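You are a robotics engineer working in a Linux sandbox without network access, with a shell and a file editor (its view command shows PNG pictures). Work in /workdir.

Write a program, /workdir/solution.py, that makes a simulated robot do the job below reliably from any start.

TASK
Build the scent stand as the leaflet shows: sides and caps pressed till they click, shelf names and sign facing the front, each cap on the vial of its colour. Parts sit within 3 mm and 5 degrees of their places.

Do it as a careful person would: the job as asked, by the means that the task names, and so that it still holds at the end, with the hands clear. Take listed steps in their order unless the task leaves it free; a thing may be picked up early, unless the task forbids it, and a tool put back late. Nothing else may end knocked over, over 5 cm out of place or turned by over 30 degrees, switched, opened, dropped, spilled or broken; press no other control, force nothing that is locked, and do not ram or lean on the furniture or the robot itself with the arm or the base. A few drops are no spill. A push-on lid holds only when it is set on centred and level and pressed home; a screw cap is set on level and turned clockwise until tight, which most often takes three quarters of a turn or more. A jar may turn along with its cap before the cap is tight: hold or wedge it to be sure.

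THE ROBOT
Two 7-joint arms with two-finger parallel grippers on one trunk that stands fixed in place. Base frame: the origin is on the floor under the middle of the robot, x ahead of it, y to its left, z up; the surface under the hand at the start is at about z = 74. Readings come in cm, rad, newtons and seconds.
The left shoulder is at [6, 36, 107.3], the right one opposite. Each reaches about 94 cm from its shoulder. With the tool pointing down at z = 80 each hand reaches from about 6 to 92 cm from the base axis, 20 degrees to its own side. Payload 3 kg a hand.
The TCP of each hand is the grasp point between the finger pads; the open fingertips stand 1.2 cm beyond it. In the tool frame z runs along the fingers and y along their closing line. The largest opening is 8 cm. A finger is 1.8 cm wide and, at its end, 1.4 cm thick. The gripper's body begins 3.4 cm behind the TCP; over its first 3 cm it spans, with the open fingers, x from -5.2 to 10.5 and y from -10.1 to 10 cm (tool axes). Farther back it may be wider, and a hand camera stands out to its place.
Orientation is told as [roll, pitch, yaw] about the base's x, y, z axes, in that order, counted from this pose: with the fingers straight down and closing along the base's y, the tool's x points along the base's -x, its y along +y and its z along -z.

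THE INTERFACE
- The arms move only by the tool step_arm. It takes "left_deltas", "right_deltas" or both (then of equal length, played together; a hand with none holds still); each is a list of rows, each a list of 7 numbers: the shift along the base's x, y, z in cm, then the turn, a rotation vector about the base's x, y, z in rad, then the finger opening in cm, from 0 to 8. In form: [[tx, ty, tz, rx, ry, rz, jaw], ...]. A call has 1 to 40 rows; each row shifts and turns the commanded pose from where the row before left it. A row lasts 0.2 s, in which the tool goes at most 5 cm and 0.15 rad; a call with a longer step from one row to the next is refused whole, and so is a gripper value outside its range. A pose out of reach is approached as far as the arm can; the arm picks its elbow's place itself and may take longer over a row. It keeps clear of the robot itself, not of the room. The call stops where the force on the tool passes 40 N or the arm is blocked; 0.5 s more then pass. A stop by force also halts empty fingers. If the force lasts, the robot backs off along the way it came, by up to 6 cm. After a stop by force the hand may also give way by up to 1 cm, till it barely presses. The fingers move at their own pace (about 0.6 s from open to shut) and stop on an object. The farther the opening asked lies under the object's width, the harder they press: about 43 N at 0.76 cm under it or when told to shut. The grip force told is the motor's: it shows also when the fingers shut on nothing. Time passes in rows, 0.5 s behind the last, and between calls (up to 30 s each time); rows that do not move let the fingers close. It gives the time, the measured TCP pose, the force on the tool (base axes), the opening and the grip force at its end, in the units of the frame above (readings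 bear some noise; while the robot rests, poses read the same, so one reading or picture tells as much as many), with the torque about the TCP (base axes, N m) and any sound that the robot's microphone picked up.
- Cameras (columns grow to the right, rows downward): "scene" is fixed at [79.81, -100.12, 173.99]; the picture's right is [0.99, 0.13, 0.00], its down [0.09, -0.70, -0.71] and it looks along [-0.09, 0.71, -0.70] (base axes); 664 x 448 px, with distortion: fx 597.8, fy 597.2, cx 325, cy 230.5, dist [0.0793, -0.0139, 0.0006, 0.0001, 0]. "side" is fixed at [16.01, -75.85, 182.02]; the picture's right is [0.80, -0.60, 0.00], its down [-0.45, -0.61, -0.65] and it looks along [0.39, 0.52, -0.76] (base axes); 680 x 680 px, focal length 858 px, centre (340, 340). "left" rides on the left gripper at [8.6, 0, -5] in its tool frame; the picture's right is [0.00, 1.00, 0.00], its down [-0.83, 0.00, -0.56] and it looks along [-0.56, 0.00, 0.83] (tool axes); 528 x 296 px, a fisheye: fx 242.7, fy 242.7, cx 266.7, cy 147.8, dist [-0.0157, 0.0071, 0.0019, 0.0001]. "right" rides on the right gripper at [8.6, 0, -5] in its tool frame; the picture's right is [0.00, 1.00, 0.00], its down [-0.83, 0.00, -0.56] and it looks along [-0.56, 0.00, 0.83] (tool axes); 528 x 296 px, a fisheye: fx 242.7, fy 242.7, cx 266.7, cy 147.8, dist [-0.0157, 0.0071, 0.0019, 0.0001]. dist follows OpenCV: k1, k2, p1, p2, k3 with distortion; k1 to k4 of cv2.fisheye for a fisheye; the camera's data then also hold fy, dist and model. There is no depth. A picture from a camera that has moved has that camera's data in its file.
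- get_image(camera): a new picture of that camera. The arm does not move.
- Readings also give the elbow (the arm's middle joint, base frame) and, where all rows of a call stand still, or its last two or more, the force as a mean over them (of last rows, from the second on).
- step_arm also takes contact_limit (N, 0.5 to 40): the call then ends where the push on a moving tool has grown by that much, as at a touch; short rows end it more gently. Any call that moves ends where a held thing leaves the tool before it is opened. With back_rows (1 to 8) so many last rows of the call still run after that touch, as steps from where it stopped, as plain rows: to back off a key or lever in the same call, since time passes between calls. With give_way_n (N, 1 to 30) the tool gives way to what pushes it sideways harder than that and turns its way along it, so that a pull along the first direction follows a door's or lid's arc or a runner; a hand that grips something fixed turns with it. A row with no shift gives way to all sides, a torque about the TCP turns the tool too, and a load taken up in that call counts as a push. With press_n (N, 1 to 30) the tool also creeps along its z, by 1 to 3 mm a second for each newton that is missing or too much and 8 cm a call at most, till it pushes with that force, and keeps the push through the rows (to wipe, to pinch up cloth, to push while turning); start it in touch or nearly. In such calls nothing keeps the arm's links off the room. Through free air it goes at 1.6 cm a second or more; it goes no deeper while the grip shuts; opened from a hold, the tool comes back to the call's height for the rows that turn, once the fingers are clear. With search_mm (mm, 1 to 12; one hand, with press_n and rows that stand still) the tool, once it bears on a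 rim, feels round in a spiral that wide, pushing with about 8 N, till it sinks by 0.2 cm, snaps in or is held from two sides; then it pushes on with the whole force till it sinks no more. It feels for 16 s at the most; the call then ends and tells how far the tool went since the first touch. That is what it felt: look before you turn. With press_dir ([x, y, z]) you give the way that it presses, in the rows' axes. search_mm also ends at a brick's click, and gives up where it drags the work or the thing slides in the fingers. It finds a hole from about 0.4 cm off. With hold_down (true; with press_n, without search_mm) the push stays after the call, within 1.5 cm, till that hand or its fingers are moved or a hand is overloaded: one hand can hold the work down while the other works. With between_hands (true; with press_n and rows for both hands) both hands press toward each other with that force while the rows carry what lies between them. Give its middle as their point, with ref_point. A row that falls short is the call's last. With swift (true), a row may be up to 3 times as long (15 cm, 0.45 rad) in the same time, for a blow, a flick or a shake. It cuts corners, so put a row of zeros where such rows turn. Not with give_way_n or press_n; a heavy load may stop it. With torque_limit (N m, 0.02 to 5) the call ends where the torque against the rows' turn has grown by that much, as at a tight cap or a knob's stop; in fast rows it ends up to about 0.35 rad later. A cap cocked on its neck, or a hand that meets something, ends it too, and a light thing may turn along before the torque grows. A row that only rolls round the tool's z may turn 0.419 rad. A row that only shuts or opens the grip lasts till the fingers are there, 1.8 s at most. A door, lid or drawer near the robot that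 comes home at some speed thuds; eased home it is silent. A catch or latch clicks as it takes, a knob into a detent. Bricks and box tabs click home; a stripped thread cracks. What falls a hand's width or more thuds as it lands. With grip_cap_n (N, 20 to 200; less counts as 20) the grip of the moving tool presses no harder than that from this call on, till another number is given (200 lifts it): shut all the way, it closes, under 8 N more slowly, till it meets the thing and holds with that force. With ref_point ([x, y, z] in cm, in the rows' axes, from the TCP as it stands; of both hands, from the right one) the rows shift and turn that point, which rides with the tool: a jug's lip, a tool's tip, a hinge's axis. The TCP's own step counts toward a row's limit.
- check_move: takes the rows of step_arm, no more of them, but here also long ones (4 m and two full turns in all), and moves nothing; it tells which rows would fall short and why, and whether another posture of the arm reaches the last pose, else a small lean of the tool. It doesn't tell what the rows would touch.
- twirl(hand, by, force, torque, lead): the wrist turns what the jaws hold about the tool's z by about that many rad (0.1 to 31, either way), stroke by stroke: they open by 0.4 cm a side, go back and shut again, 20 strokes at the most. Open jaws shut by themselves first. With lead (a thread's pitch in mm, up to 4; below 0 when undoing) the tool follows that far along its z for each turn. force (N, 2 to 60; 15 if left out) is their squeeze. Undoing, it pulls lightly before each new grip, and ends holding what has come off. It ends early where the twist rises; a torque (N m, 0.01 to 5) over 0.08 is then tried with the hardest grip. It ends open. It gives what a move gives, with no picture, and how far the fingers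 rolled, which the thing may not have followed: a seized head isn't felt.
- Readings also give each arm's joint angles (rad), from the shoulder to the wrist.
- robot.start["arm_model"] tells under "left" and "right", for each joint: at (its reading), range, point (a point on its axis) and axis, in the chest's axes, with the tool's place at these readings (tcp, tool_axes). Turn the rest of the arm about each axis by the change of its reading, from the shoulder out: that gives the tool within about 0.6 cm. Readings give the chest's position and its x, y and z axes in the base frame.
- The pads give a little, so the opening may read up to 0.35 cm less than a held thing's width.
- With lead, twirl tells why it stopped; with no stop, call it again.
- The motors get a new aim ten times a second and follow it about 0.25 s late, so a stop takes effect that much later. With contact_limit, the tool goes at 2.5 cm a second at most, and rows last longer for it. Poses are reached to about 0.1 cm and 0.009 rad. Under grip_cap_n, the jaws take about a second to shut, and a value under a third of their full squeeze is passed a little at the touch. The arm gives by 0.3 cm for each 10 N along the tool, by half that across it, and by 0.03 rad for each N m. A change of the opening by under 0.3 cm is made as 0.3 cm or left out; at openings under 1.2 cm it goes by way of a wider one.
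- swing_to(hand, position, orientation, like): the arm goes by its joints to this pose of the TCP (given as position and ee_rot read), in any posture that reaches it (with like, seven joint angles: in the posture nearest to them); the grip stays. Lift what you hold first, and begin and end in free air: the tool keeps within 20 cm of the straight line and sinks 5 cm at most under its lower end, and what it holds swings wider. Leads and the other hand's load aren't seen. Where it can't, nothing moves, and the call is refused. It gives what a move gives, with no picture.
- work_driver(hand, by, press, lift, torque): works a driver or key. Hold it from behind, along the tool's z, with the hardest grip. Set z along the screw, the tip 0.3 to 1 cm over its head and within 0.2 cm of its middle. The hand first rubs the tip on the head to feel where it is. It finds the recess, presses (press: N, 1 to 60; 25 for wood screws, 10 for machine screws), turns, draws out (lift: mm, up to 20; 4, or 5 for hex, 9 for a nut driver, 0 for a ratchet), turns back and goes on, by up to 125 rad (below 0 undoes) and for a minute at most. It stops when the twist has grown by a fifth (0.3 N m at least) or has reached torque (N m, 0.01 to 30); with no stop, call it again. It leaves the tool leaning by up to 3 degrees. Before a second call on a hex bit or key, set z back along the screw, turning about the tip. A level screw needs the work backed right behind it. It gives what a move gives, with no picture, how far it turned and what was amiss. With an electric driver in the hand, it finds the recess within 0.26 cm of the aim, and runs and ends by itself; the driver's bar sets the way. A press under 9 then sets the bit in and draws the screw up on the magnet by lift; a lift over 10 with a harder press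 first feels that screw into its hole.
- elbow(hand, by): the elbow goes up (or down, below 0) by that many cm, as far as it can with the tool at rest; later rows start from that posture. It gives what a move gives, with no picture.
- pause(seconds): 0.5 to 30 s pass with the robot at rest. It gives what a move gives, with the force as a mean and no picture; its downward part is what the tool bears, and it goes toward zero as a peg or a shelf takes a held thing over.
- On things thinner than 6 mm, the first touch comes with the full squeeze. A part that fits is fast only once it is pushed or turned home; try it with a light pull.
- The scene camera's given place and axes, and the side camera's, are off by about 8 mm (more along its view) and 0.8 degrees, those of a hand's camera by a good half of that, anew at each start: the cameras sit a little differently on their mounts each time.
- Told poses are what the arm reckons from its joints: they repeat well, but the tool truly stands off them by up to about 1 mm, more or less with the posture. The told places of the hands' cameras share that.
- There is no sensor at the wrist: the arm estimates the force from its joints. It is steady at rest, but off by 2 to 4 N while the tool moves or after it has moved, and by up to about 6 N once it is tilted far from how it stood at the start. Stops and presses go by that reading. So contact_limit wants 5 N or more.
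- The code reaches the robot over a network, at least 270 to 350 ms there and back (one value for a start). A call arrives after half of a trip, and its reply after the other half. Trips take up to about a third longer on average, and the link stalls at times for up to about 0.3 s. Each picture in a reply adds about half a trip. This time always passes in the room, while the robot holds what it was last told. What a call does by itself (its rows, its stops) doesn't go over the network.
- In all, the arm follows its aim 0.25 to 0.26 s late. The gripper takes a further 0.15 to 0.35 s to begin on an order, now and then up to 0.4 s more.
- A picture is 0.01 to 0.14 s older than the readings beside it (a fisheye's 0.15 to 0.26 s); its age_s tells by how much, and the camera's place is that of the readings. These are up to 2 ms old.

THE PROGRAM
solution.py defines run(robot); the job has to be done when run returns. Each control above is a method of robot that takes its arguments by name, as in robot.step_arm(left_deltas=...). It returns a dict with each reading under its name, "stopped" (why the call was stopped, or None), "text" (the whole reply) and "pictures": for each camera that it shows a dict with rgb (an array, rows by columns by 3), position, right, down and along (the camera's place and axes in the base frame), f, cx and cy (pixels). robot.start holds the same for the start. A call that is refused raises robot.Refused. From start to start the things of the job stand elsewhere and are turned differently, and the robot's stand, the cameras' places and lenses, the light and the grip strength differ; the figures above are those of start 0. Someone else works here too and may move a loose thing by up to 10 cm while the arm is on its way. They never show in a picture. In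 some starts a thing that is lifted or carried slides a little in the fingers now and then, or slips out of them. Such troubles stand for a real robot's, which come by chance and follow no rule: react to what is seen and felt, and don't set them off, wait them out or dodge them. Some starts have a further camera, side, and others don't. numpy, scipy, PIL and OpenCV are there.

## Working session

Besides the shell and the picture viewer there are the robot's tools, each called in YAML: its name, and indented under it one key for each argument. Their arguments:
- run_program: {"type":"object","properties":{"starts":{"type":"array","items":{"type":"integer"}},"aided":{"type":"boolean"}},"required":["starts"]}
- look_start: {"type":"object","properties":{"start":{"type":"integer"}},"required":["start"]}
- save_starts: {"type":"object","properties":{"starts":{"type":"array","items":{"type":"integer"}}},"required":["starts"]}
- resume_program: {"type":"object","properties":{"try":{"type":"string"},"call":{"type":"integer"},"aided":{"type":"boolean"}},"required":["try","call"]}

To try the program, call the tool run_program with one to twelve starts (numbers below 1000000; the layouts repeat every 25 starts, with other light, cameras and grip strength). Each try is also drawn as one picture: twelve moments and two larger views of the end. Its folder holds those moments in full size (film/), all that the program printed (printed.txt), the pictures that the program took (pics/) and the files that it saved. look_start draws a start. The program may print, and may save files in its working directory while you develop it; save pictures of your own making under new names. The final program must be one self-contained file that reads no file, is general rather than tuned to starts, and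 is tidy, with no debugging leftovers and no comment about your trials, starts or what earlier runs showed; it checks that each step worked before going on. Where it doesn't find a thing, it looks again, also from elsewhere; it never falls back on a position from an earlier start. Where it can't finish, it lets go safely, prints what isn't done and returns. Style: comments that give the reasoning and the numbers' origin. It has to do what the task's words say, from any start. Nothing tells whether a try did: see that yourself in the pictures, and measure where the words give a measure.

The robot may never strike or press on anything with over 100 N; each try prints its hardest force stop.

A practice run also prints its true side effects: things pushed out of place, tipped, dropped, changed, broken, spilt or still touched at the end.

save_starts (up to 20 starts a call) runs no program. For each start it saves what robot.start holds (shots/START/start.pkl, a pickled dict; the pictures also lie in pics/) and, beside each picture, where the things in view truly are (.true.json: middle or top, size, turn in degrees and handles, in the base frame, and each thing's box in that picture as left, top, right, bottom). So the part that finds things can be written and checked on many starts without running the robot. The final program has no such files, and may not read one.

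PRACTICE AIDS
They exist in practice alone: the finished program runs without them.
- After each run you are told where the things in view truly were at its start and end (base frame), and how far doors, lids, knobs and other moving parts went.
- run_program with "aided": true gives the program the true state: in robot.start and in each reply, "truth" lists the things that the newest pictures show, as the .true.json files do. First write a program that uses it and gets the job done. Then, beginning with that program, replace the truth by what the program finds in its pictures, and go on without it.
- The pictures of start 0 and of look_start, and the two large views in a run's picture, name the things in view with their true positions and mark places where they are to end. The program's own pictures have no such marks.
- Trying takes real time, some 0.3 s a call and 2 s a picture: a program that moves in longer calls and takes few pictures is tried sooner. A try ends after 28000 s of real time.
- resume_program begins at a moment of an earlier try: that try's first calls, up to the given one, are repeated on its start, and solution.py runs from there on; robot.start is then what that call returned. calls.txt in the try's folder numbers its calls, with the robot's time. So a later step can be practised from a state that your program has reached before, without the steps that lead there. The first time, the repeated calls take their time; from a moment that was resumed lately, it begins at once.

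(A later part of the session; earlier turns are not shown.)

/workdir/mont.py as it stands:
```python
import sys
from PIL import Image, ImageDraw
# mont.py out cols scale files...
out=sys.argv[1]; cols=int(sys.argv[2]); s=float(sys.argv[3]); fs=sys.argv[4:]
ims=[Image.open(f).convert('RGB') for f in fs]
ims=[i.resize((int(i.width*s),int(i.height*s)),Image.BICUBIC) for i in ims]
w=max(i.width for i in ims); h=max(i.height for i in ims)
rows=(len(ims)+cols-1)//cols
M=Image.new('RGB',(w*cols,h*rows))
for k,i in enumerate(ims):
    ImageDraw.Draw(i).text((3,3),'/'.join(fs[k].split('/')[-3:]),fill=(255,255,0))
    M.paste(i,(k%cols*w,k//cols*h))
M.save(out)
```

run_program:
  starts: [262,263,264,265,266,267,268,269,270,271]

```text
start 262: the program ran to its end; ended at 938 s after 392 calls; force stops 0; side effects: none; picture: runs/045_start262/film.png
truly, at the start (base frame, cm): stand board middle [53.4, -7.6, 74.9], turned 12.0 degrees; brown shelf middle [66.1, 15.5, 74.9], turned -4.0 degrees; orange vial middle [83.1, -33.4, 76.9], turned 1.0 degrees; blue vial middle [69.8, -29.2, 76.9], turned 9.0 degrees; pink shelf middle [76.7, -9.0, 74.9], turned -96.0 degrees; red vial middle [69.5, -42.0, 76.9], turned -22.0 degrees; purple vial middle [77.2, -43.1, 76.9], turned -17.0 degrees; cream shelf middle [70.7, 8.1, 74.9], turned 0.0 degrees; yellow vial middle [77.4, -36.2, 76.9], turned 9.0 degrees; green vial middle [76.5, -30.0, 76.9], turned -12.0 degrees; name board middle [67.0, -23.0, 76.1], turned -180.0 degrees; stepped side middle [75.3, 31.1, 82.5], turned -121.0 degrees; stepped side middle [72.2, 26.0, 82.5], turned -121.0 degrees; orange cap middle [49.1, -26.0, 74.9], turned -91.0 degrees; blue cap middle [62.8, -42.6, 74.9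], turned -106.0 degrees; red cap middle [63.7, -28.4, 74.9], turned -84.0 degrees
truly, at the end (base frame, cm): stand board middle [53.4, -7.7, 74.9], turned 12.0 degrees; brown shelf middle [54.8, -13.7, 78.5], turned 12.0 degrees; orange vial middle [50.9, -14.5, 81.3], turned 90.0 degrees; blue vial middle [58.8, -12.8, 81.3], turned -15.0 degrees; pink shelf middle [53.7, -8.6, 81.5], turned 12.0 degrees; red vial middle [49.8, -9.4, 84.3], turned -44.0 degrees; purple vial middle [57.7, -7.8, 84.3], turned 175.0 degrees; cream shelf middle [52.6, -3.5, 84.5], turned 12.0 degrees; yellow vial middle [48.7, -4.3, 87.3], turned 35.0 degrees; green vial middle [56.6, -2.6, 87.3], turned 19.0 degrees; name board middle [51.9, -0.1, 91.4], turned 12.0 degrees; stepped side middle [61.7, -5.9, 82.7], turned 12.0 degrees; stepped side middle [45.1, -9.4, 82.7], turned 12.0 degrees; orange cap middle [50.9, -14.5, 83.8], turned -104.0 degrees; blue cap middle [58.8, -12.8, 83.8], turned 45.0 degrees; red cap middle [49.8, -9.4, 86.8], turned -149.0 degrees

start 263: the program ran to its end; ended at 1799 s after 655 calls; force stops 0; side effects: none; picture: runs/045_start263/film.png
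truly, at the start (base frame, cm): stand board middle [68.7, 1.0, 74.9], turned -89.0 degrees; brown shelf middle [62.6, 26.9, 74.9], turned -4.0 degrees; orange vial middle [85.6, -23.4, 76.9], turned -5.0 degrees; blue vial middle [79.6, -24.0, 76.9], turned 107.0 degrees; pink shelf middle [86.0, 1.2, 74.9], turned -100.0 degrees; red vial middle [75.8, -33.9, 76.9], turned -6.0 degrees; purple vial middle [67.9, -38.1, 76.9], turned 86.0 degrees; cream shelf middle [75.0, 17.3, 74.9], turned 3.0 degrees; yellow vial middle [73.2, -26.9, 76.9], turned -4.0 degrees; green vial middle [73.9, -21.9, 76.9], turned -12.0 degrees; name board middle [73.4, -13.5, 76.1], turned 180.0 degrees; stepped side middle [59.0, 41.2, 82.5], turned -84.0 degrees; stepped side middle [59.7, 35.2, 82.5], turned -84.0 degrees; orange cap middle [52.0, -10.6, 74.9], turned -174.0 degrees; blue cap middle [62.0, -24.8, 74.9], turned -116.0 degrees; red cap middle [67.6, -20.3, 74.9], turned -76.0 degrees
truly, at the end (base frame, cm): stand board middle [68.7, 1.0, 74.9], turned -89.0 degrees; brown shelf middle [62.7, 0.9, 78.5], turned -89.0 degrees; orange vial middle [62.6, 4.8, 81.3], turned -27.0 degrees; blue vial middle [62.8, -3.1, 81.3], turned -46.0 degrees; pink shelf middle [67.8, 1.1, 81.5], turned -89.0 degrees; red vial middle [67.8, 5.1, 84.3], turned -27.0 degrees; purple vial middle [67.9, -3.0, 84.3], turned -46.0 degrees; cream shelf middle [73.1, 1.1, 84.5], turned -89.0 degrees; yellow vial middle [73.1, 5.1, 87.3], turned -129.0 degrees; green vial middle [73.1, -2.9, 87.3], turned -99.0 degrees; name board middle [76.5, 1.2, 91.4], turned -88.0 degrees; stepped side middle [68.9, -7.5, 82.7], turned -89.0 degrees; stepped side middle [68.5, 9.5, 82.7], turned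 -89.0 degrees; orange cap middle [62.6, 4.8, 83.8], turned -49.0 degrees; blue cap middle [62.8, -3.1, 83.8], turned -108.0 degrees; red cap middle [67.8, 5.1, 86.8], turned 142.0 degrees

start 264: the program ran to its end; ended at 1040 s after 429 calls; force stops 0; side effects: none; picture: runs/045_start264/film.png
truly, at the start (base frame, cm): stand board middle [62.7, -3.0, 74.9], turned -92.0 degrees; brown shelf middle [63.9, 21.2, 74.9], turned -4.0 degrees; orange vial middle [81.5, -27.9, 76.9], turned 27.0 degrees; blue vial middle [67.3, -24.5, 76.9], turned 7.0 degrees; pink shelf middle [78.9, -2.1, 74.9], turned -92.0 degrees; red vial middle [79.3, -36.7, 76.9], turned -24.0 degrees; purple vial middle [71.2, -41.1, 76.9], turned -60.0 degrees; cream shelf middle [67.0, 13.3, 74.9], turned 0.0 degrees; yellow vial middle [68.6, -31.3, 76.9], turned -2.0 degrees; green vial middle [74.3, -28.4, 76.9], turned 6.0 degrees; name board middle [70.4, -19.5, 76.1], turned -179.0 degrees; stepped side middle [57.9, 37.2, 82.5], turned -60.0 degrees; stepped side middle [60.8, 31.9, 82.5], turned -60.0 degrees; orange cap middle [49.0, -25.7, 74.9], turned -107.0 degrees; blue cap middle [51.3, -35.1, 74.9], turned -120.0 degrees; red cap middle [61.7, -24.1, 74.9], turned -90.0 degrees
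truly, at the end (base frame, cm): stand board middle [62.7, -3.0, 74.9], turned -92.0 degrees; brown shelf middle [56.6, -2.8, 78.5], turned -92.0 degrees; orange vial middle [56.8, 1.2, 81.3], turned -74.0 degrees; blue vial middle [56.5, -6.7, 81.3], turned -63.0 degrees; pink shelf middle [61.9, -2.9, 81.5], turned -92.0 degrees; red vial middle [62.1, 1.1, 84.3], turned 36.0 degrees; purple vial middle [61.9, -6.9, 84.3], turned 1.0 degrees; cream shelf middle [67.1, -3.2, 84.5], turned -92.0 degrees; yellow vial middle [67.3, 0.7, 87.3], turned -89.0 degrees; green vial middle [67.1, -7.2, 87.3], turned -127.0 degrees; name board middle [70.6, -3.2, 91.4], turned -92.0 degrees; stepped side middle [62.5, -11.5, 82.7], turned -92.0 degrees; stepped side middle [63.0, 5.5, 82.7], turned -92.0 degrees; orange cap middle [56.8, 1.2, 83.8], turned 107.0 degrees; blue cap middle [56.5, -6.7, 83.8], turned 62.0 degrees; red cap middle [62.1, 1.1, 86.8], turned -152.0 degrees

start 265: the program ran to its end; ended at 1096 s after 468 calls; force stops 0; side effects: none; picture: runs/045_start265/film.png
truly, at the start (base frame, cm): stand board middle [68.3, -2.8, 74.9], turned -88.0 degrees; brown shelf middle [60.3, 21.7, 74.9], turned -5.0 degrees; orange vial middle [79.2, -30.1, 76.9], turned -31.0 degrees; blue vial middle [68.3, -25.5, 76.9], turned -6.0 degrees; pink shelf middle [83.0, -7.3, 74.9], turned 91.0 degrees; red vial middle [67.0, -38.7, 76.9], turned -3.0 degrees; purple vial middle [82.1, -37.3, 76.9], turned 35.0 degrees; cream shelf middle [68.2, 13.3, 74.9], turned 4.0 degrees; yellow vial middle [68.6, -33.5, 76.9], turned 0.0 degrees; green vial middle [82.2, -23.5, 76.9], turned -125.0 degrees; name board middle [67.4, -17.4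, 76.1], turned 177.0 degrees; stepped side middle [56.1, 36.8, 82.5], turned -99.0 degrees; stepped side middle [55.1, 30.9, 82.5], turned -99.0 degrees; orange cap middle [47.6, -22.2, 74.9], turned -76.0 degrees; blue cap middle [72.6, -38.8, 74.9], turned -88.0 degrees; red cap middle [73.2, -22.3, 74.9], turned 107.0 degrees
truly, at the end (base frame, cm): stand board middle [68.3, -2.8, 74.9], turned -88.0 degrees; brown shelf middle [62.3, -3.1, 78.5], turned -88.0 degrees; orange vial middle [62.2, 0.9, 81.3], turned 4.0 degrees; blue vial middle [62.5, -7.0, 81.3], turned 30.0 degrees; pink shelf middle [67.5, -2.8, 81.5], turned -88.0 degrees; red vial middle [67.5, 1.3, 84.3], turned 64.0 degrees; purple vial middle [67.7, -6.9, 84.3], turned 48.0 degrees; cream shelf middle [72.7, -2.7, 84.5], turned -88.0 degrees; yellow vial middle [72.7, 1.3, 87.3], turned 158.0 degrees; green vial middle [72.9, -6.7, 87.3], turned -97.0 degrees; name board middle [76.1, -2.6, 91.4], turned -88.0 degrees; stepped side middle [68.6, -11.3, 82.7], turned -88.0 degrees; stepped side middle [68.1, 5.7, 82.7], turned -88.0 degrees; orange cap middle [62.2, 0.9, 83.8], turned 12.0 degrees; blue cap middle [62.5, -7.0, 83.8], turned -133.0 degrees; red cap middle [67.5, 1.3, 86.8], turned 18.0 degrees

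start 266: the program ran to its end; ended at 981 s after 402 calls; force stops 0; side effects: none; picture: runs/045_start266/film.png
truly, at the start (base frame, cm): stand board middle [61.3, 1.4, 74.9], turned -85.0 degrees; brown shelf middle [58.3, 27.6, 74.9], turned -2.0 degrees; orange vial middle [77.1, -20.1, 76.9], turned 23.0 degrees; blue vial middle [63.3, -18.8, 76.9], turned -13.0 degrees; pink shelf middle [76.3, 2.0, 74.9], turned -90.0 degrees; red vial middle [74.0, -26.0, 76.9], turned -6.0 degrees; purple vial middle [70.1, -31.2, 76.9], turned 16.0 degrees; cream shelf middle [65.4, 19.4, 74.9], turned 7.0 degrees; yellow vial middle [68.0, -25.9, 76.9], turned -5.0 degrees; green vial middle [70.9, -18.0, 76.9], turned -47.0 degrees; name board middle [62.0, -13.0, 76.1], turned 180.0 degrees; stepped side middle [74.2, 42.7, 82.5], turned -125.0 degrees; stepped side middle [70.8, 37.8, 82.5], turned -125.0 degrees; orange cap middle [44.4, -12.7, 74.9], turned -65.0 degrees; blue cap middle [48.3, -21.7, 74.9], turned -78.0 degrees; red cap middle [57.5, -19.3, 74.9], turned -94.0 degrees
truly, at the end (base frame, cm): stand board middle [61.3, 1.5, 74.9], turned -85.0 degrees; brown shelf middle [55.3, 0.9, 78.5], turned -85.0 degrees; orange vial middle [55.0, 4.8, 81.3], turned 2.0 degrees; blue vial middle [55.7, -3.1, 81.3], turned -75.0 degrees; pink shelf middle [60.4, 1.4, 81.5], turned -85.0 degrees; red vial middle [60.2, 5.4, 84.3], turned -7.0 degrees; purple vial middle [60.8, -2.6, 84.3], turned -152.0 degrees; cream shelf middle [65.6, 1.8, 84.5], turned -85.0 degrees; yellow vial middle [65.3, 5.9, 87.3], turned -119.0 degrees; green vial middle [66.0, -2.1, 87.3], turned 177.0 degrees; name board middle [69.0, 2.1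, 91.4], turned -85.0 degrees; stepped side middle [62.0, -7.0, 82.7], turned -85.0 degrees; stepped side middle [60.5, 9.9, 82.7], turned -85.0 degrees; orange cap middle [55.0, 4.8, 83.8], turned -55.0 degrees; blue cap middle [55.7, -3.1, 83.8], turned 136.0 degrees; red cap middle [60.2, 5.4, 86.8], turned -141.0 degrees

start 267: the program ran to its end; ended at 976 s after 415 calls; force stops 0; side effects: none; picture: runs/045_start267/film.png
truly, at the start (base frame, cm): stand board middle [66.8, 2.4, 74.9], turned -90.0 degrees; brown shelf middle [69.1, 26.0, 74.9], turned 3.0 degrees; orange vial middle [82.1, -21.0, 76.9], turned 18.0 degrees; blue vial middle [69.8, -20.0, 76.9], turned -26.0 degrees; pink shelf middle [81.3, 2.0, 74.9], turned -90.0 degrees; red vial middle [68.0, -30.5, 76.9], turned 19.0 degrees; purple vial middle [75.9, -24.6, 76.9], turned 33.0 degrees; cream shelf middle [65.7, 17.7, 74.9], turned -2.0 degrees; yellow vial middle [69.6, -25.3, 76.9], turned -9.0 degrees; green vial middle [76.2, -18.7, 76.9], turned -13.0 degrees; name board middle [67.0, -13.0, 76.1], turned 180.0 degrees; stepped side middle [76.6, 42.2, 82.5], turned -124.0 degrees; stepped side middle [73.3, 37.2, 82.5], turned -124.0 degrees; orange cap middle [54.2, -23.9, 74.9], turned 174.0 degrees; blue cap middle [70.4, -35.9, 74.9], turned -83.0 degrees; red cap middle [51.0, -6.7, 74.9], turned -69.0 degrees
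truly, at the end (base frame, cm): stand board middle [66.8, 2.4, 74.9], turned -89.0 degrees; brown shelf middle [60.7, 2.3, 78.5], turned -90.0 degrees; orange vial middle [60.7, 6.4, 81.3], turned -3.0 degrees; blue vial middle [60.8, -1.6, 81.3], turned 34.0 degrees; pink shelf middle [65.9, 2.4, 81.5], turned -89.0 degrees; red vial middle [66.0, 6.4, 84.3], turned -115.0 degrees; purple vial middle [66.0, -1.6, 84.3], turned -21.0 degrees; cream shelf middle [71.1, 2.4, 84.5], turned -89.0 degrees; yellow vial middle [71.2, 6.4, 87.3], turned -124.0 degrees; green vial middle [71.3, -1.6, 87.3], turned -80.0 degrees; name board middle [74.6, 2.5, 91.4], turned -90.0 degrees; stepped side middle [66.8, -6.1, 82.7], turned -89.0 degrees; stepped side middle [66.7, 10.9, 82.7], turned -89.0 degrees; orange cap middle [60.7, 6.4, 83.8], turned 8.0 degrees; blue cap middle [60.8, -1.6, 83.8], turned -3.0 degrees; red cap middle [66.0, 6.4, 86.8], turned -125.0 degrees

start 268: the program ran to its end; ended at 1129 s after 445 calls; force stops 0; side effects: none; picture: runs/045_start268/film.png
truly, at the start (base frame, cm): stand board middle [61.3, -7.9, 74.9], turned -91.0 degrees; brown shelf middle [67.8, 14.9, 74.9], turned -1.0 degrees; orange vial middle [74.2, -35.5, 76.9], turned 3.0 degrees; blue vial middle [64.9, -30.5, 76.9], turned -1.0 degrees; pink shelf middle [75.8, -11.5, 74.9], turned -87.0 degrees; red vial middle [76.3, -29.9, 76.9], turned -2.0 degrees; purple vial middle [69.5, -40.5, 76.9], turned -16.0 degrees; cream shelf middle [62.0, 8.3, 74.9], turned 0.0 degrees; yellow vial middle [60.6, -39.9, 76.9], turned 4.0 degrees; green vial middle [70.3, -27.7, 76.9], turned 23.0 degrees; name board middle [54.1, -23.5, 76.1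], turned 178.0 degrees; stepped side middle [63.1, 30.4, 82.5], turned -102.0 degrees; stepped side middle [61.9, 24.5, 82.5], turned -102.0 degrees; orange cap middle [46.9, -38.5, 74.9], turned -76.0 degrees; blue cap middle [45.1, -31.7, 74.9], turned 32.0 degrees; red cap middle [56.1, -28.1, 74.9], turned -99.0 degrees
truly, at the end (base frame, cm): stand board middle [61.3, -8.0, 74.9], turned -91.0 degrees; brown shelf middle [55.2, -7.9, 78.5], turned -91.0 degrees; orange vial middle [55.3, -4.0, 81.3], turned -37.0 degrees; blue vial middle [55.2, -12.0, 81.3], turned -57.0 degrees; pink shelf middle [60.5, -7.9, 81.5], turned -91.0 degrees; red vial middle [60.6, -3.9, 84.3], turned 14.0 degrees; purple vial middle [60.5, -11.9, 84.3], turned 175.0 degrees; cream shelf middle [65.7, -8.0, 84.5], turned -91.0 degrees; yellow vial middle [65.8, -4.1, 87.3], turned -120.0 degrees; green vial middle [65.7, -12.0, 87.3], turned -47.0 degrees; name board middle [69.2, -8.1, 91.4], turned -90.0 degrees; stepped side middle [61.2, -16.5, 82.7], turned -91.0 degrees; stepped side middle [61.4, 0.5, 82.7], turned -91.0 degrees; orange cap middle [55.3, -4.0, 83.8], turned 57.0 degrees; blue cap middle [55.2, -12.0, 83.8], turned 134.0 degrees; red cap middle [60.6, -3.9, 86.8], turned -6.0 degrees

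start 269: the program ran to its end; ended at 1185 s after 462 calls; force stops 1, the hardest at 40 N; side effects: none; picture: runs/045_start269/film.png
truly, at the start (base frame, cm): stand board middle [66.6, -3.9, 74.9], turned -89.0 degrees; brown shelf middle [67.2, 21.8, 74.9], turned -1.0 degrees; orange vial middle [87.8, -22.2, 76.9], turned -7.0 degrees; blue vial middle [68.5, -24.0, 76.9], turned 0.0 degrees; pink shelf middle [82.9, -4.8, 74.9], turned -84.0 degrees; red vial middle [81.7, -30.7, 76.9], turned -77.0 degrees; purple vial middle [76.0, -40.6, 76.9], turned -14.0 degrees; cream shelf middle [63.1, 14.6, 74.9], turned -1.0 degrees; yellow vial middle [76.0, -31.3, 76.9], turned 131.0 degrees; green vial middle [75.9, -25.6, 76.9], turned -30.0 degrees; name board middle [70.9, -18.7, 76.1], turned -179.0 degrees; stepped side middle [75.3, 35.1, 82.5], turned -96.0 degrees; stepped side middle [74.6, 29.1, 82.5], turned -96.0 degrees; orange cap middle [51.3, -20.5, 74.9], turned -77.0 degrees; blue cap middle [69.7, -39.4, 74.9], turned -62.0 degrees; red cap middle [63.7, -23.9, 74.9], turned -128.0 degrees
truly, at the end (base frame, cm): stand board middle [66.5, -3.8, 74.9], turned -89.0 degrees; brown shelf middle [60.5, -4.0, 78.5], turned -89.0 degrees; orange vial middle [60.5, 0.0, 81.3], turned -70.0 degrees; blue vial middle [60.6, -8.0, 81.3], turned -75.0 degrees; pink shelf middle [65.6, -3.8, 81.5], turned -89.0 degrees; red vial middle [65.6, 0.2, 84.3], turned -100.0 degrees; purple vial middle [65.8, -7.8, 84.3], turned 53.0 degrees; cream shelf middle [70.9, -3.8, 84.5], turned -89.0 degrees; yellow vial middle [70.9, 0.2, 87.3], turned 51.0 degrees; green vial middle [71.1, -7.8, 87.3], turned -124.0 degrees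; name board middle [74.4, -3.7, 91.4], turned -89.0 degrees; stepped side middle [66.7, -12.3, 82.7], turned -89.0 degrees; stepped side middle [66.4, 4.7, 82.7], turned -89.0 degrees; orange cap middle [60.5, 0.0, 83.8], turned 16.0 degrees; blue cap middle [60.6, -8.0, 83.8], turned -8.0 degrees; red cap middle [65.6, 0.2, 86.8], turned 172.0 degrees

start 270: the program ran to its end; ended at 1008 s after 420 calls; force stops 0; side effects: none; picture: runs/045_start270/film.png
truly, at the start (base frame, cm): stand board middle [57.2, 4.0, 74.9], turned -4.0 degrees; brown shelf middle [68.6, 27.5, 74.9], turned 0.0 degrees; orange vial middle [81.4, -25.5, 76.9], turned 31.0 degrees; blue vial middle [73.2, -19.9, 76.9], turned 18.0 degrees; pink shelf middle [86.0, 0.8, 74.9], turned -87.0 degrees; red vial middle [75.2, -31.0, 76.9], turned -18.0 degrees; purple vial middle [88.0, -29.9, 76.9], turned 3.0 degrees; cream shelf middle [77.7, 18.8, 74.9], turned 1.0 degrees; yellow vial middle [86.9, -19.0, 76.9], turned 8.0 degrees; green vial middle [79.1, -15.9, 76.9], turned -16.0 degrees; name board middle [69.6, -9.6, 76.1], turned -177.0 degrees; stepped side middle [66.6, 42.7, 82.5], turned -102.0 degrees; stepped side middle [65.4, 36.8, 82.5], turned -102.0 degrees; orange cap middle [53.2, -16.2, 74.9], turned -106.0 degrees; blue cap middle [68.4, -35.5, 74.9], turned -63.0 degrees; red cap middle [67.7, -18.3, 74.9], turned -92.0 degrees
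truly, at the end (base frame, cm): stand board middle [57.2, 4.2, 74.9], turned -3.0 degrees; brown shelf middle [56.9, -1.8, 78.5], turned -4.0 degrees; orange vial middle [52.9, -1.5, 81.3], turned -55.0 degrees; blue vial middle [60.9, -2.1, 81.3], turned 142.0 degrees; pink shelf middle [57.2, 3.4, 81.5], turned -3.0 degrees; red vial middle [53.2, 3.6, 84.3], turned 126.0 degrees; purple vial middle [61.2, 3.1, 84.3], turned 94.0 degrees; cream shelf middle [57.5, 8.5, 84.5], turned -4.0 degrees; yellow vial middle [53.5, 8.7, 87.3], turned 83.0 degrees; green vial middle [61.5, 8.2, 87.3], turned -15.0 degrees; name board middle [57.7, 12.1, 91.4], turned -4.0 degrees; stepped side middle [65.7, 3.7, 82.7], turned -3.0 degrees; stepped side middle [48.7, 4.8, 82.7], turned -3.0 degrees; orange cap middle [52.9, -1.5, 83.8], turned -59.0 degrees; blue cap middle [60.9, -2.1, 83.8], turned 104.0 degrees; red cap middle [53.2, 3.6, 86.8], turned -159.0 degrees

start 271: the program ran to its end; ended at 1007 s after 418 calls; force stops 0; side effects: none; picture: runs/045_start271/film.png
truly, at the start (base frame, cm): stand board middle [56.9, 6.8, 74.9], turned -8.0 degrees; brown shelf middle [75.7, 30.9, 74.9], turned -6.0 degrees; orange vial middle [81.0, -21.0, 76.9], turned -2.0 degrees; blue vial middle [80.8, -14.4, 76.9], turned 62.0 degrees; pink shelf middle [77.4, 4.3, 74.9], turned -103.0 degrees; red vial middle [69.0, -14.9, 76.9], turned -11.0 degrees; purple vial middle [69.6, -27.4, 76.9], turned -3.0 degrees; cream shelf middle [67.4, 22.4, 74.9], turned -4.0 degrees; yellow vial middle [74.4, -22.9, 76.9], turned 12.0 degrees; green vial middle [74.2, -14.2, 76.9], turned -9.0 degrees; name board middle [58.4, -6.7, 76.1], turned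 -179.0 degrees; stepped side middle [52.4, 46.7, 82.5], turned -62.0 degrees; stepped side middle [55.2, 41.4, 82.5], turned -62.0 degrees; orange cap middle [45.3, -13.5, 74.9], turned -89.0 degrees; blue cap middle [64.5, -28.0, 74.9], turned -106.0 degrees; red cap middle [63.8, -12.9, 74.9], turned -104.0 degrees
truly, at the end (base frame, cm): stand board middle [56.9, 6.8, 74.9], turned -7.0 degrees; brown shelf middle [56.2, 0.6, 78.5], turned -7.0 degrees; orange vial middle [52.2, 1.1, 81.3], turned 75.0 degrees; blue vial middle [60.2, 0.1, 81.3], turned 161.0 degrees; pink shelf middle [56.9, 5.8, 81.5], turned -8.0 degrees; red vial middle [52.9, 6.4, 84.3], turned 88.0 degrees; purple vial middle [60.9, 5.3, 84.3], turned -16.0 degrees; cream shelf middle [57.5, 11.0, 84.5], turned -8.0 degrees; yellow vial middle [53.6, 11.6, 87.3], turned 6.0 degrees; green vial middle [61.6, 10.4, 87.3], turned -4.0 degrees; name board middle [58.0, 14.4, 91.4], turned -7.0 degrees; stepped side middle [65.3, 5.7, 82.7], turned -8.0 degrees; stepped side middle [48.5, 7.9, 82.7], turned -8.0 degrees; orange cap middle [52.2, 1.1, 83.8], turned 129.0 degrees; blue cap middle [60.2, 0.1, 83.8], turned -172.0 degrees; red cap middle [52.9, 6.4, 86.8], turned -153.0 degrees
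```

```bash
cd /workdir && ls runs/045_start263 && ls runs/045_start263/film && ls runs/045_start263/pics | tail -8 && wc -c runs/045_start*/printed.txt && head -5 runs/045_start263/calls.txt | cut -c1-300 && cat exp/ends.py; for d in runs/045_start*; do echo "$d snaps $(grep -ci snap $d/calls.txt) thuds $(grep -ci thud $d/calls.txt)"; done
```

```text
calls.txt
film
film.png
pics
printed.txt
solution.py
00_0s.png
01_40s.png
02_116s.png
03_194s.png
04_297s.png
05_419s.png
06_619s.png
07_855s.png
08_1118s.png
09_1384s.png
10_1620s.png
11_1799s.png
701_right.json
701_right.png
703_right.json
703_right.png
706_left.json
706_left.png
709_right.json
709_right.png
0 runs/045_start262/printed.txt
0 runs/045_start263/printed.txt
0 runs/045_start264/printed.txt
0 runs/045_start265/printed.txt
0 runs/045_start266/printed.txt
0 runs/045_start267/printed.txt
0 runs/045_start268/printed.txt
0 runs/045_start269/printed.txt
0 runs/045_start270/printed.txt
0 runs/045_start271/printed.txt
0 total
1 3.8 s step_arm
2 5.9 s step_arm
3 6.3 s get_image
4 8.5 s step_arm
5 8.9 s get_image
import sys,glob,json,numpy as np
from PIL import Image, ImageDraw
# the last hand-camera looks at the finished stand, one per run: the one that shows most cap colour
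runs=sorted(glob.glob(f'/workdir/runs/{sys.argv[1]}_start*')); tiles=[]
for r in runs:
    fs=sorted(glob.glob(r+'/pics/*.png'),key=lambda f:int(f.split('/')[-1].split('_')[0]))[-4:]
    row=[Image.open(f).convert('RGB').crop((134,8,394,288)) for f in fs]
    t=Image.new('RGB',(260*4,280))
    for k,i in enumerate(row): t.paste(i,(260*k,0))
    ImageDraw.Draw(t).text((3,3),r.split('/')[-1],fill=(255,255,0)); tiles.append(t)
M=Image.new('RGB',(2080,280*((len(tiles)+1)//2)))
for k,t in enumerate(tiles): M.paste(t,(1040*(k%2),280*(k//2)))
M.save('/workdir/v/ends.png')
runs/045_start262 snaps 0 thuds 0
runs/045_start263 snaps 0 thuds 0
runs/045_start264 snaps 0 thuds 0
runs/045_start265 snaps 0 thuds 0
runs/045_start266 snaps 0 thuds 0
runs/045_start267 snaps 0 thuds 0
runs/045_start268 snaps 0 thuds 0
runs/045_start269 snaps 0 thuds 0
runs/045_start270 snaps 0 thuds 0
runs/045_start271 snaps 0 thuds 0
```

```bash
cd /workdir && python exp/ends.py 045 && cmp solution.py runs/045_start263/solution.py && echo same; cut -d' ' -f4- runs/045_start*/calls.txt | sort | uniq -c | sort -rn | head; python mont.py v/end045.png 4 0.75 runs/045_start2*/film/11_*.png; python - <<'E'
from PIL import Image
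print(Image.open('/workdir/v/end045.png').size, Image.open('/workdir/runs/045_start263/film.png').size)
E
```

```text
same
   2981 step_arm
   1187 get_image
    228 swing_to
    110 elbow
(1920, 900) (1280, 1000)
```

View /workdir/v/ends.png

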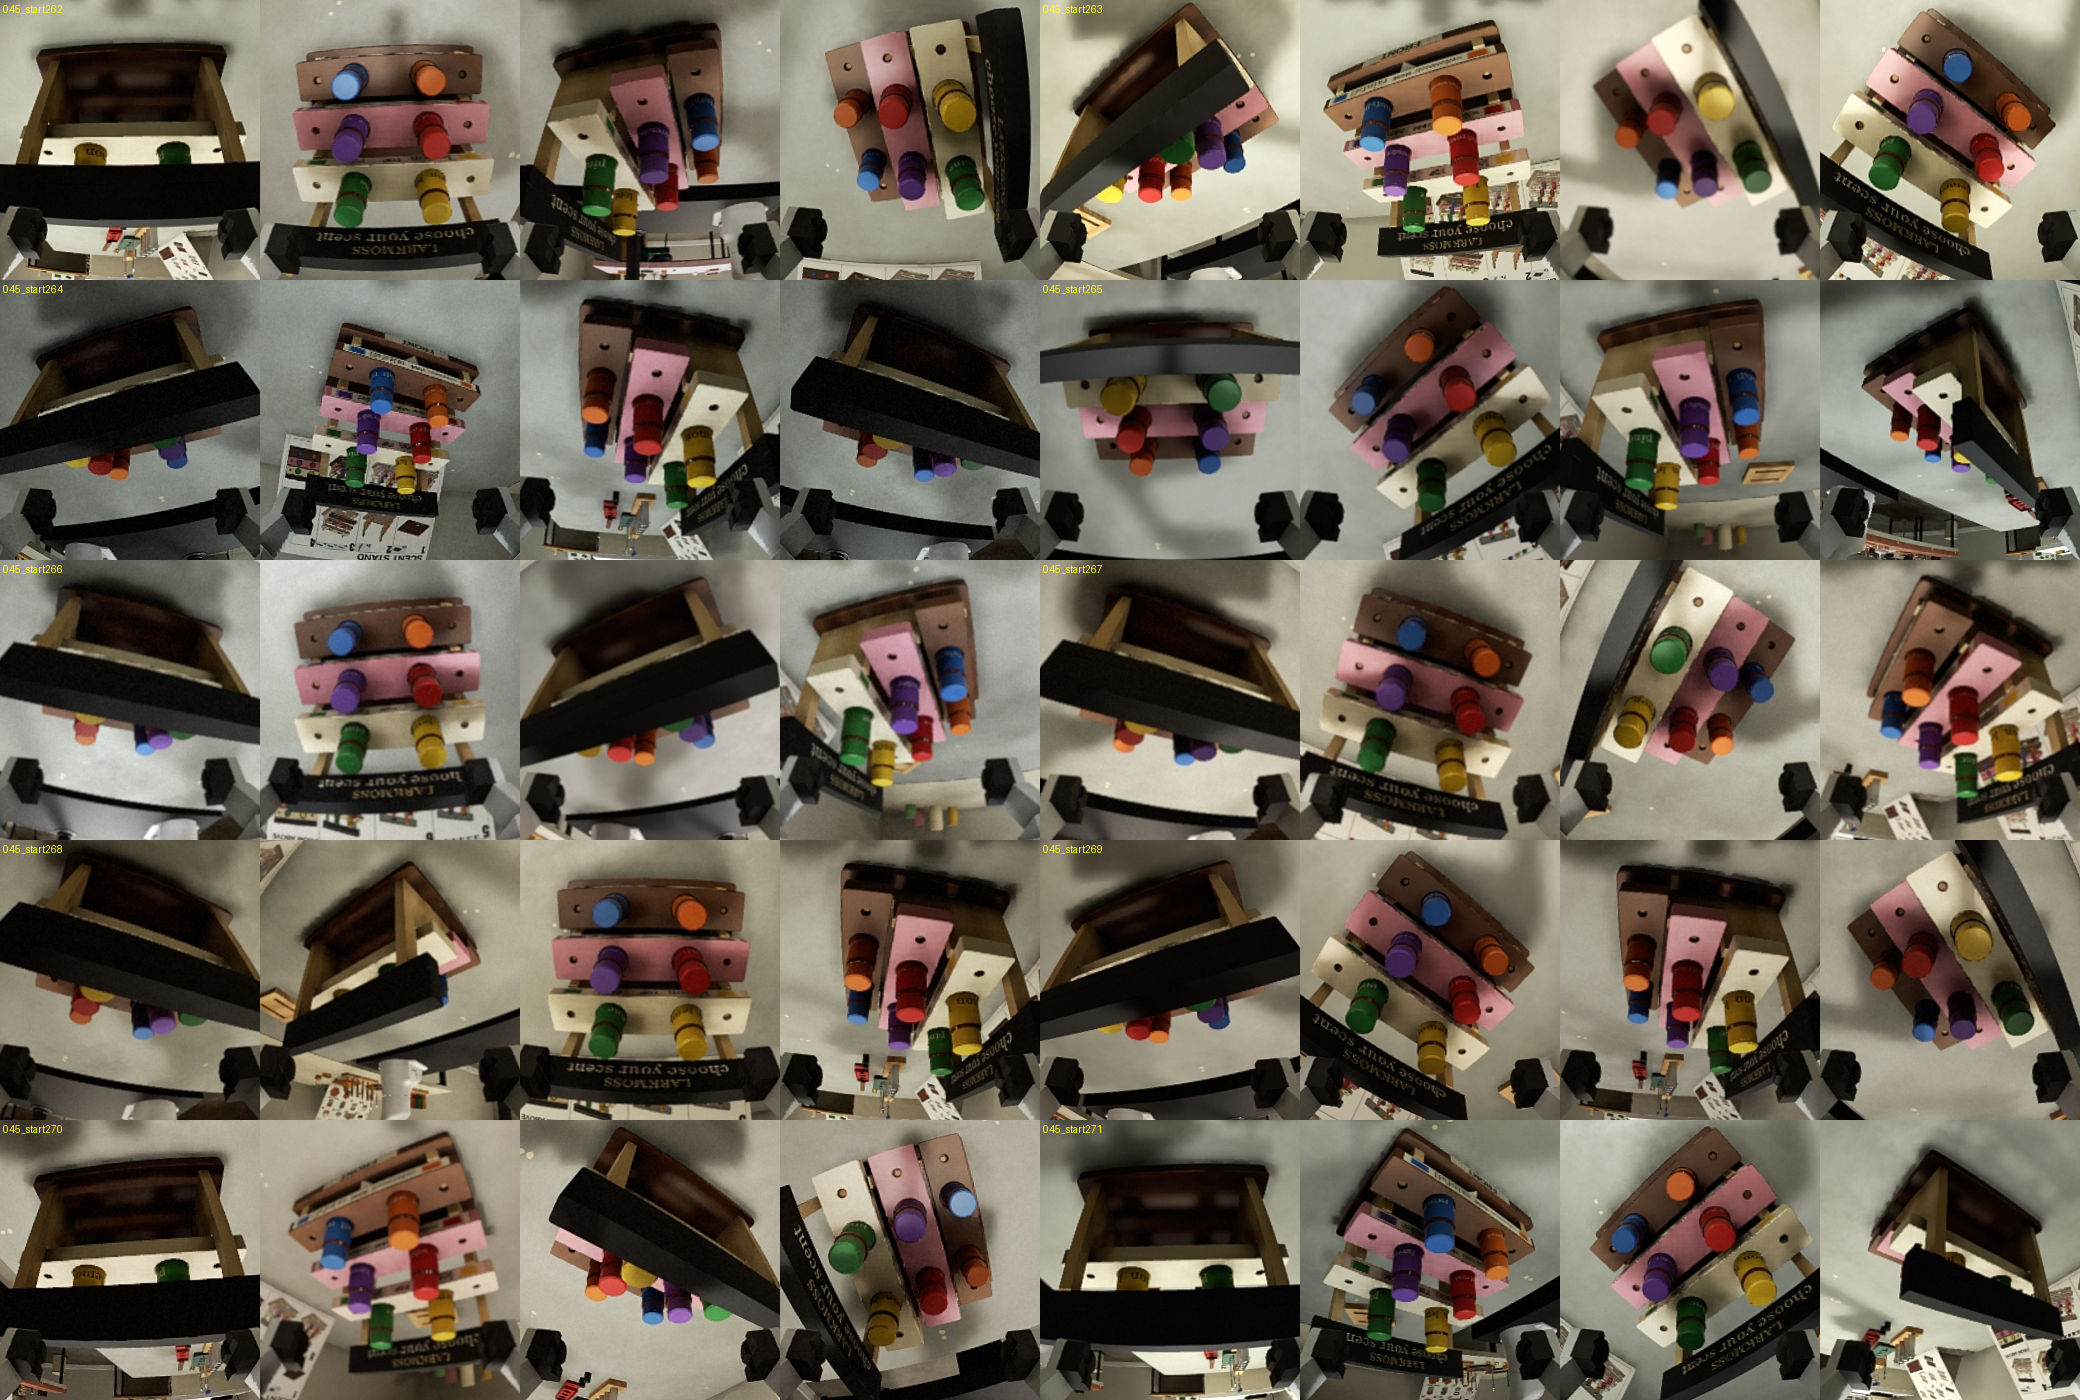

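View /workdir/runs/045_start263/film.png

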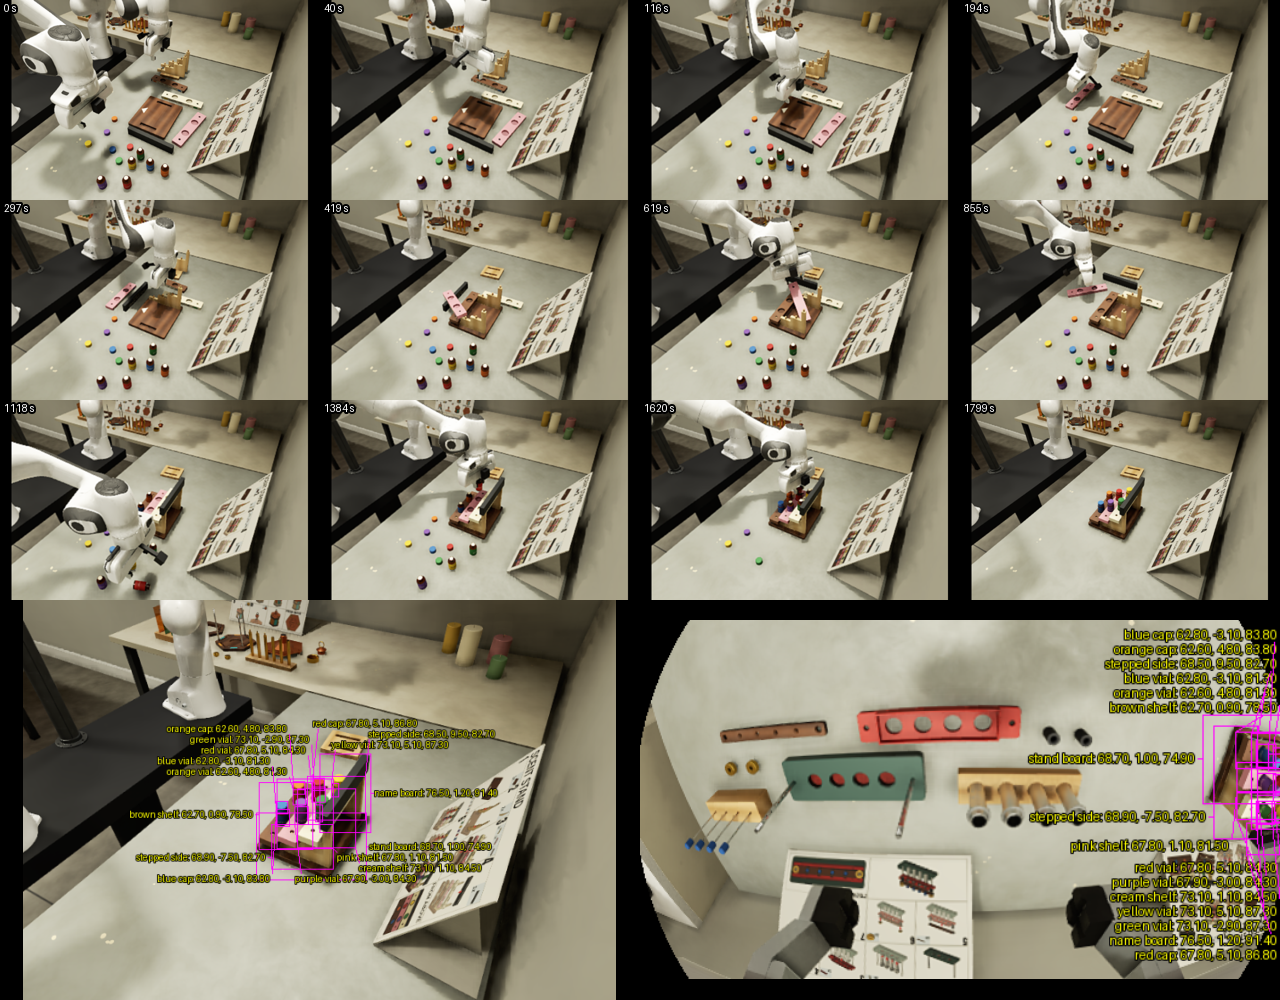

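```bash
cd /workdir && cat > exp/final_measure.py <<'E'
import numpy as np
# end truth of run 045: board, brown, orange v, blue v, pink, red v, purple v, cream, yellow v, green v, sign, side, side, orange c, blue c, red c
T={
262:"53.4 -7.7 74.9 12;54.8 -13.7 78.5 12;50.9 -14.5 81.3;58.8 -12.8 81.3;53.7 -8.6 81.5 12;49.8 -9.4 84.3;57.7 -7.8 84.3;52.6 -3.5 84.5 12;48.7 -4.3 87.3;56.6 -2.6 87.3;51.9 -0.1 91.4 12;61.7 -5.9 82.7 12;45.1 -9.4 82.7 12;50.9 -14.5 83.8;58.8 -12.8 83.8;49.8 -9.4 86.8",
263:"68.7 1.0 74.9 -89;62.7 .9 78.5 -89;62.6 4.8 81.3;62.8 -3.1 81.3;67.8 1.1 81.5 -89;67.8 5.1 84.3;67.9 -3.0 84.3;73.1 1.1 84.5 -89;73.1 5.1 87.3;73.1 -2.9 87.3;76.5 1.2 91.4 -88;68.9 -7.5 82.7 -89;68.5 9.5 82.7 -89;62.6 4.8 83.8;62.8 -3.1 83.8;67.8 5.1 86.8",
264:"62.7 -3.0 74.9 -92;56.6 -2.8 78.5 -92;56.8 1.2 81.3;56.5 -6.7 81.3;61.9 -2.9 81.5 -92;62.1 1.1 84.3;61.9 -6.9 84.3;67.1 -3.2 84.5 -92;67.3 .7 87.3;67.1 -7.2 87.3;70.6 -3.2 91.4 -92;62.5 -11.5 82.7 -92;63.0 5.5 82.7 -92;56.8 1.2 83.8;56.5 -6.7 83.8;62.1 1.1 86.8",
265:"68.3 -2.8 74.9 -88;62.3 -3.1 78.5 -88;62.2 .9 81.3;62.5 -7.0 81.3;67.5 -2.8 81.5 -88;67.5 1.3 84.3;67.7 -6.9 84.3;72.7 -2.7 84.5 -88;72.7 1.3 87.3;72.9 -6.7 87.3;76.1 -2.6 91.4 -88;68.6 -11.3 82.7 -88;68.1 5.7 82.7 -88;62.2 .9 83.8;62.5 -7.0 83.8;67.5 1.3 86.8",
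266:"61.3 1.5 74.9 -85;55.3 .9 78.5 -85;55.0 4.8 81.3;55.7 -3.1 81.3;60.4 1.4 81.5 -85;60.2 5.4 84.3;60.8 -2.6 84.3;65.6 1.8 84.5 -85;65.3 5.9 87.3;66.0 -2.1 87.3;69.0 2.1 91.4 -85;62.0 -7.0 82.7 -85;60.5 9.9 82.7 -85;55.0 4.8 83.8;55.7 -3.1 83.8;60.2 5.4 86.8",
267:"66.8 2.4 74.9 -89;60.7 2.3 78.5 -90;60.7 6.4 81.3;60.8 -1.6 81.3;65.9 2.4 81.5 -89;66.0 6.4 84.3;66.0 -1.6 84.3;71.1 2.4 84.5 -89;71.2 6.4 87.3;71.3 -1.6 87.3;74.6 2.5 91.4 -90;66.8 -6.1 82.7 -89;66.7 10.9 82.7 -89;60.7 6.4 83.8;60.8 -1.6 83.8;66.0 6.4 86.8",
268:"61.3 -8.0 74.9 -91;55.2 -7.9 78.5 -91;55.3 -4.0 81.3;55.2 -12.0 81.3;60.5 -7.9 81.5 -91;60.6 -3.9 84.3;60.5 -11.9 84.3;65.7 -8.0 84.5 -91;65.8 -4.1 87.3;65.7 -12.0 87.3;69.2 -8.1 91.4 -90;61.2 -16.5 82.7 -91;61.4 .5 82.7 -91;55.3 -4.0 83.8;55.2 -12.0 83.8;60.6 -3.9 86.8",
269:"66.5 -3.8 74.9 -89;60.5 -4.0 78.5 -89;60.5 0 81.3;60.6 -8.0 81.3;65.6 -3.8 81.5 -89;65.6 .2 84.3;65.8 -7.8 84.3;70.9 -3.8 84.5 -89;70.9 .2 87.3;71.1 -7.8 87.3;74.4 -3.7 91.4 -89;66.7 -12.3 82.7 -89;66.4 4.7 82.7 -89;60.5 0 83.8;60.6 -8.0 83.8;65.6 .2 86.8",
270:"57.2 4.2 74.9 -3;56.9 -1.8 78.5 -4;52.9 -1.5 81.3;60.9 -2.1 81.3;57.2 3.4 81.5 -3;53.2 3.6 84.3;61.2 3.1 84.3;57.5 8.5 84.5 -4;53.5 8.7 87.3;61.5 8.2 87.3;57.7 12.1 91.4 -4;65.7 3.7 82.7 -3;48.7 4.8 82.7 -3;52.9 -1.5 83.8;60.9 -2.1 83.8;53.2 3.6 86.8",
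271:"56.9 6.8 74.9 -7;56.2 .6 78.5 -7;52.2 1.1 81.3;60.2 .1 81.3;56.9 5.8 81.5 -8;52.9 6.4 84.3;60.9 5.3 84.3;57.5 11.0 84.5 -8;53.6 11.6 87.3;61.6 10.4 87.3;58.0 14.4 91.4 -7;65.3 5.7 82.7 -8;48.5 7.9 82.7 -8;52.2 1.1 83.8;60.2 .1 83.8;52.9 6.4 86.8"}
H=np.array([(0,-6.1,78.5),(-4,-6.1,81.3),(4,-6.1,81.3),(0,-.9,81.5),(-4,-.9,84.3),(4,-.9,84.3),(0,4.3,84.5),(-4,4.3,87.3),(4,4.3,87.3),(0,7.8,91.4),(8.5,0,82.7),(-8.5,0,82.7),(-4,-6.1,83.8),(4,-6.1,83.8),(-4,-.9,86.8)])
for s,t in T.items():
    R=[list(map(float,r.split())) for r in t.split(';')]; b=R[0]; a=np.radians(b[3]); M=np.array([[np.cos(a),np.sin(a)],[-np.sin(a),np.cos(a)]])
    P=np.array([[*(M@(np.array(r[:2])-b[:2])),r[2]] for r in R[1:]]); e=np.linalg.norm(P-H,axis=1)
    print(s,'max off %.1f mm'%(10*e.max()),'max turn %.0f deg'%max(abs(r[3]-b[3]) for r in R if len(r)>3))
E
python exp/final_measure.py
python - <<'E'
import glob
for d in sorted(glob.glob('/workdir/runs/045_start*')):
    L=[l.split() for l in open(d+'/calls.txt')]
    print(d[-3:],[(L[i][0],L[i][1]) for i in range(len(L)-2) if L[i][3]==L[i+1][3]=='swing_to' and L[i+2][3]!='swing_to'])
E
```

```text
262 max off 2.2 mm max turn 0 deg
263 max off 1.7 mm max turn 1 deg
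264 max off 2.5 mm max turn 0 deg
265 max off 2.7 mm max turn 0 deg
266 max off 2.0 mm max turn 0 deg
267 max off 1.9 mm max turn 1 deg
268 max off 1.9 mm max turn 1 deg
269 max off 2.4 mm max turn 0 deg
270 max off 1.8 mm max turn 1 deg
271 max off 2.7 mm max turn 1 deg
262 []
263 [('153', '407.0'), ('195', '541.5'), ('224', '641.8'), ('386', '1078.1')]
264 []
265 [('154', '386.4')]
266 []
267 []
268 [('245', '636.4')]
269 [('115', '316.0'), ('325', '852.9')]
270 [('356', '849.7')]
271 []
```

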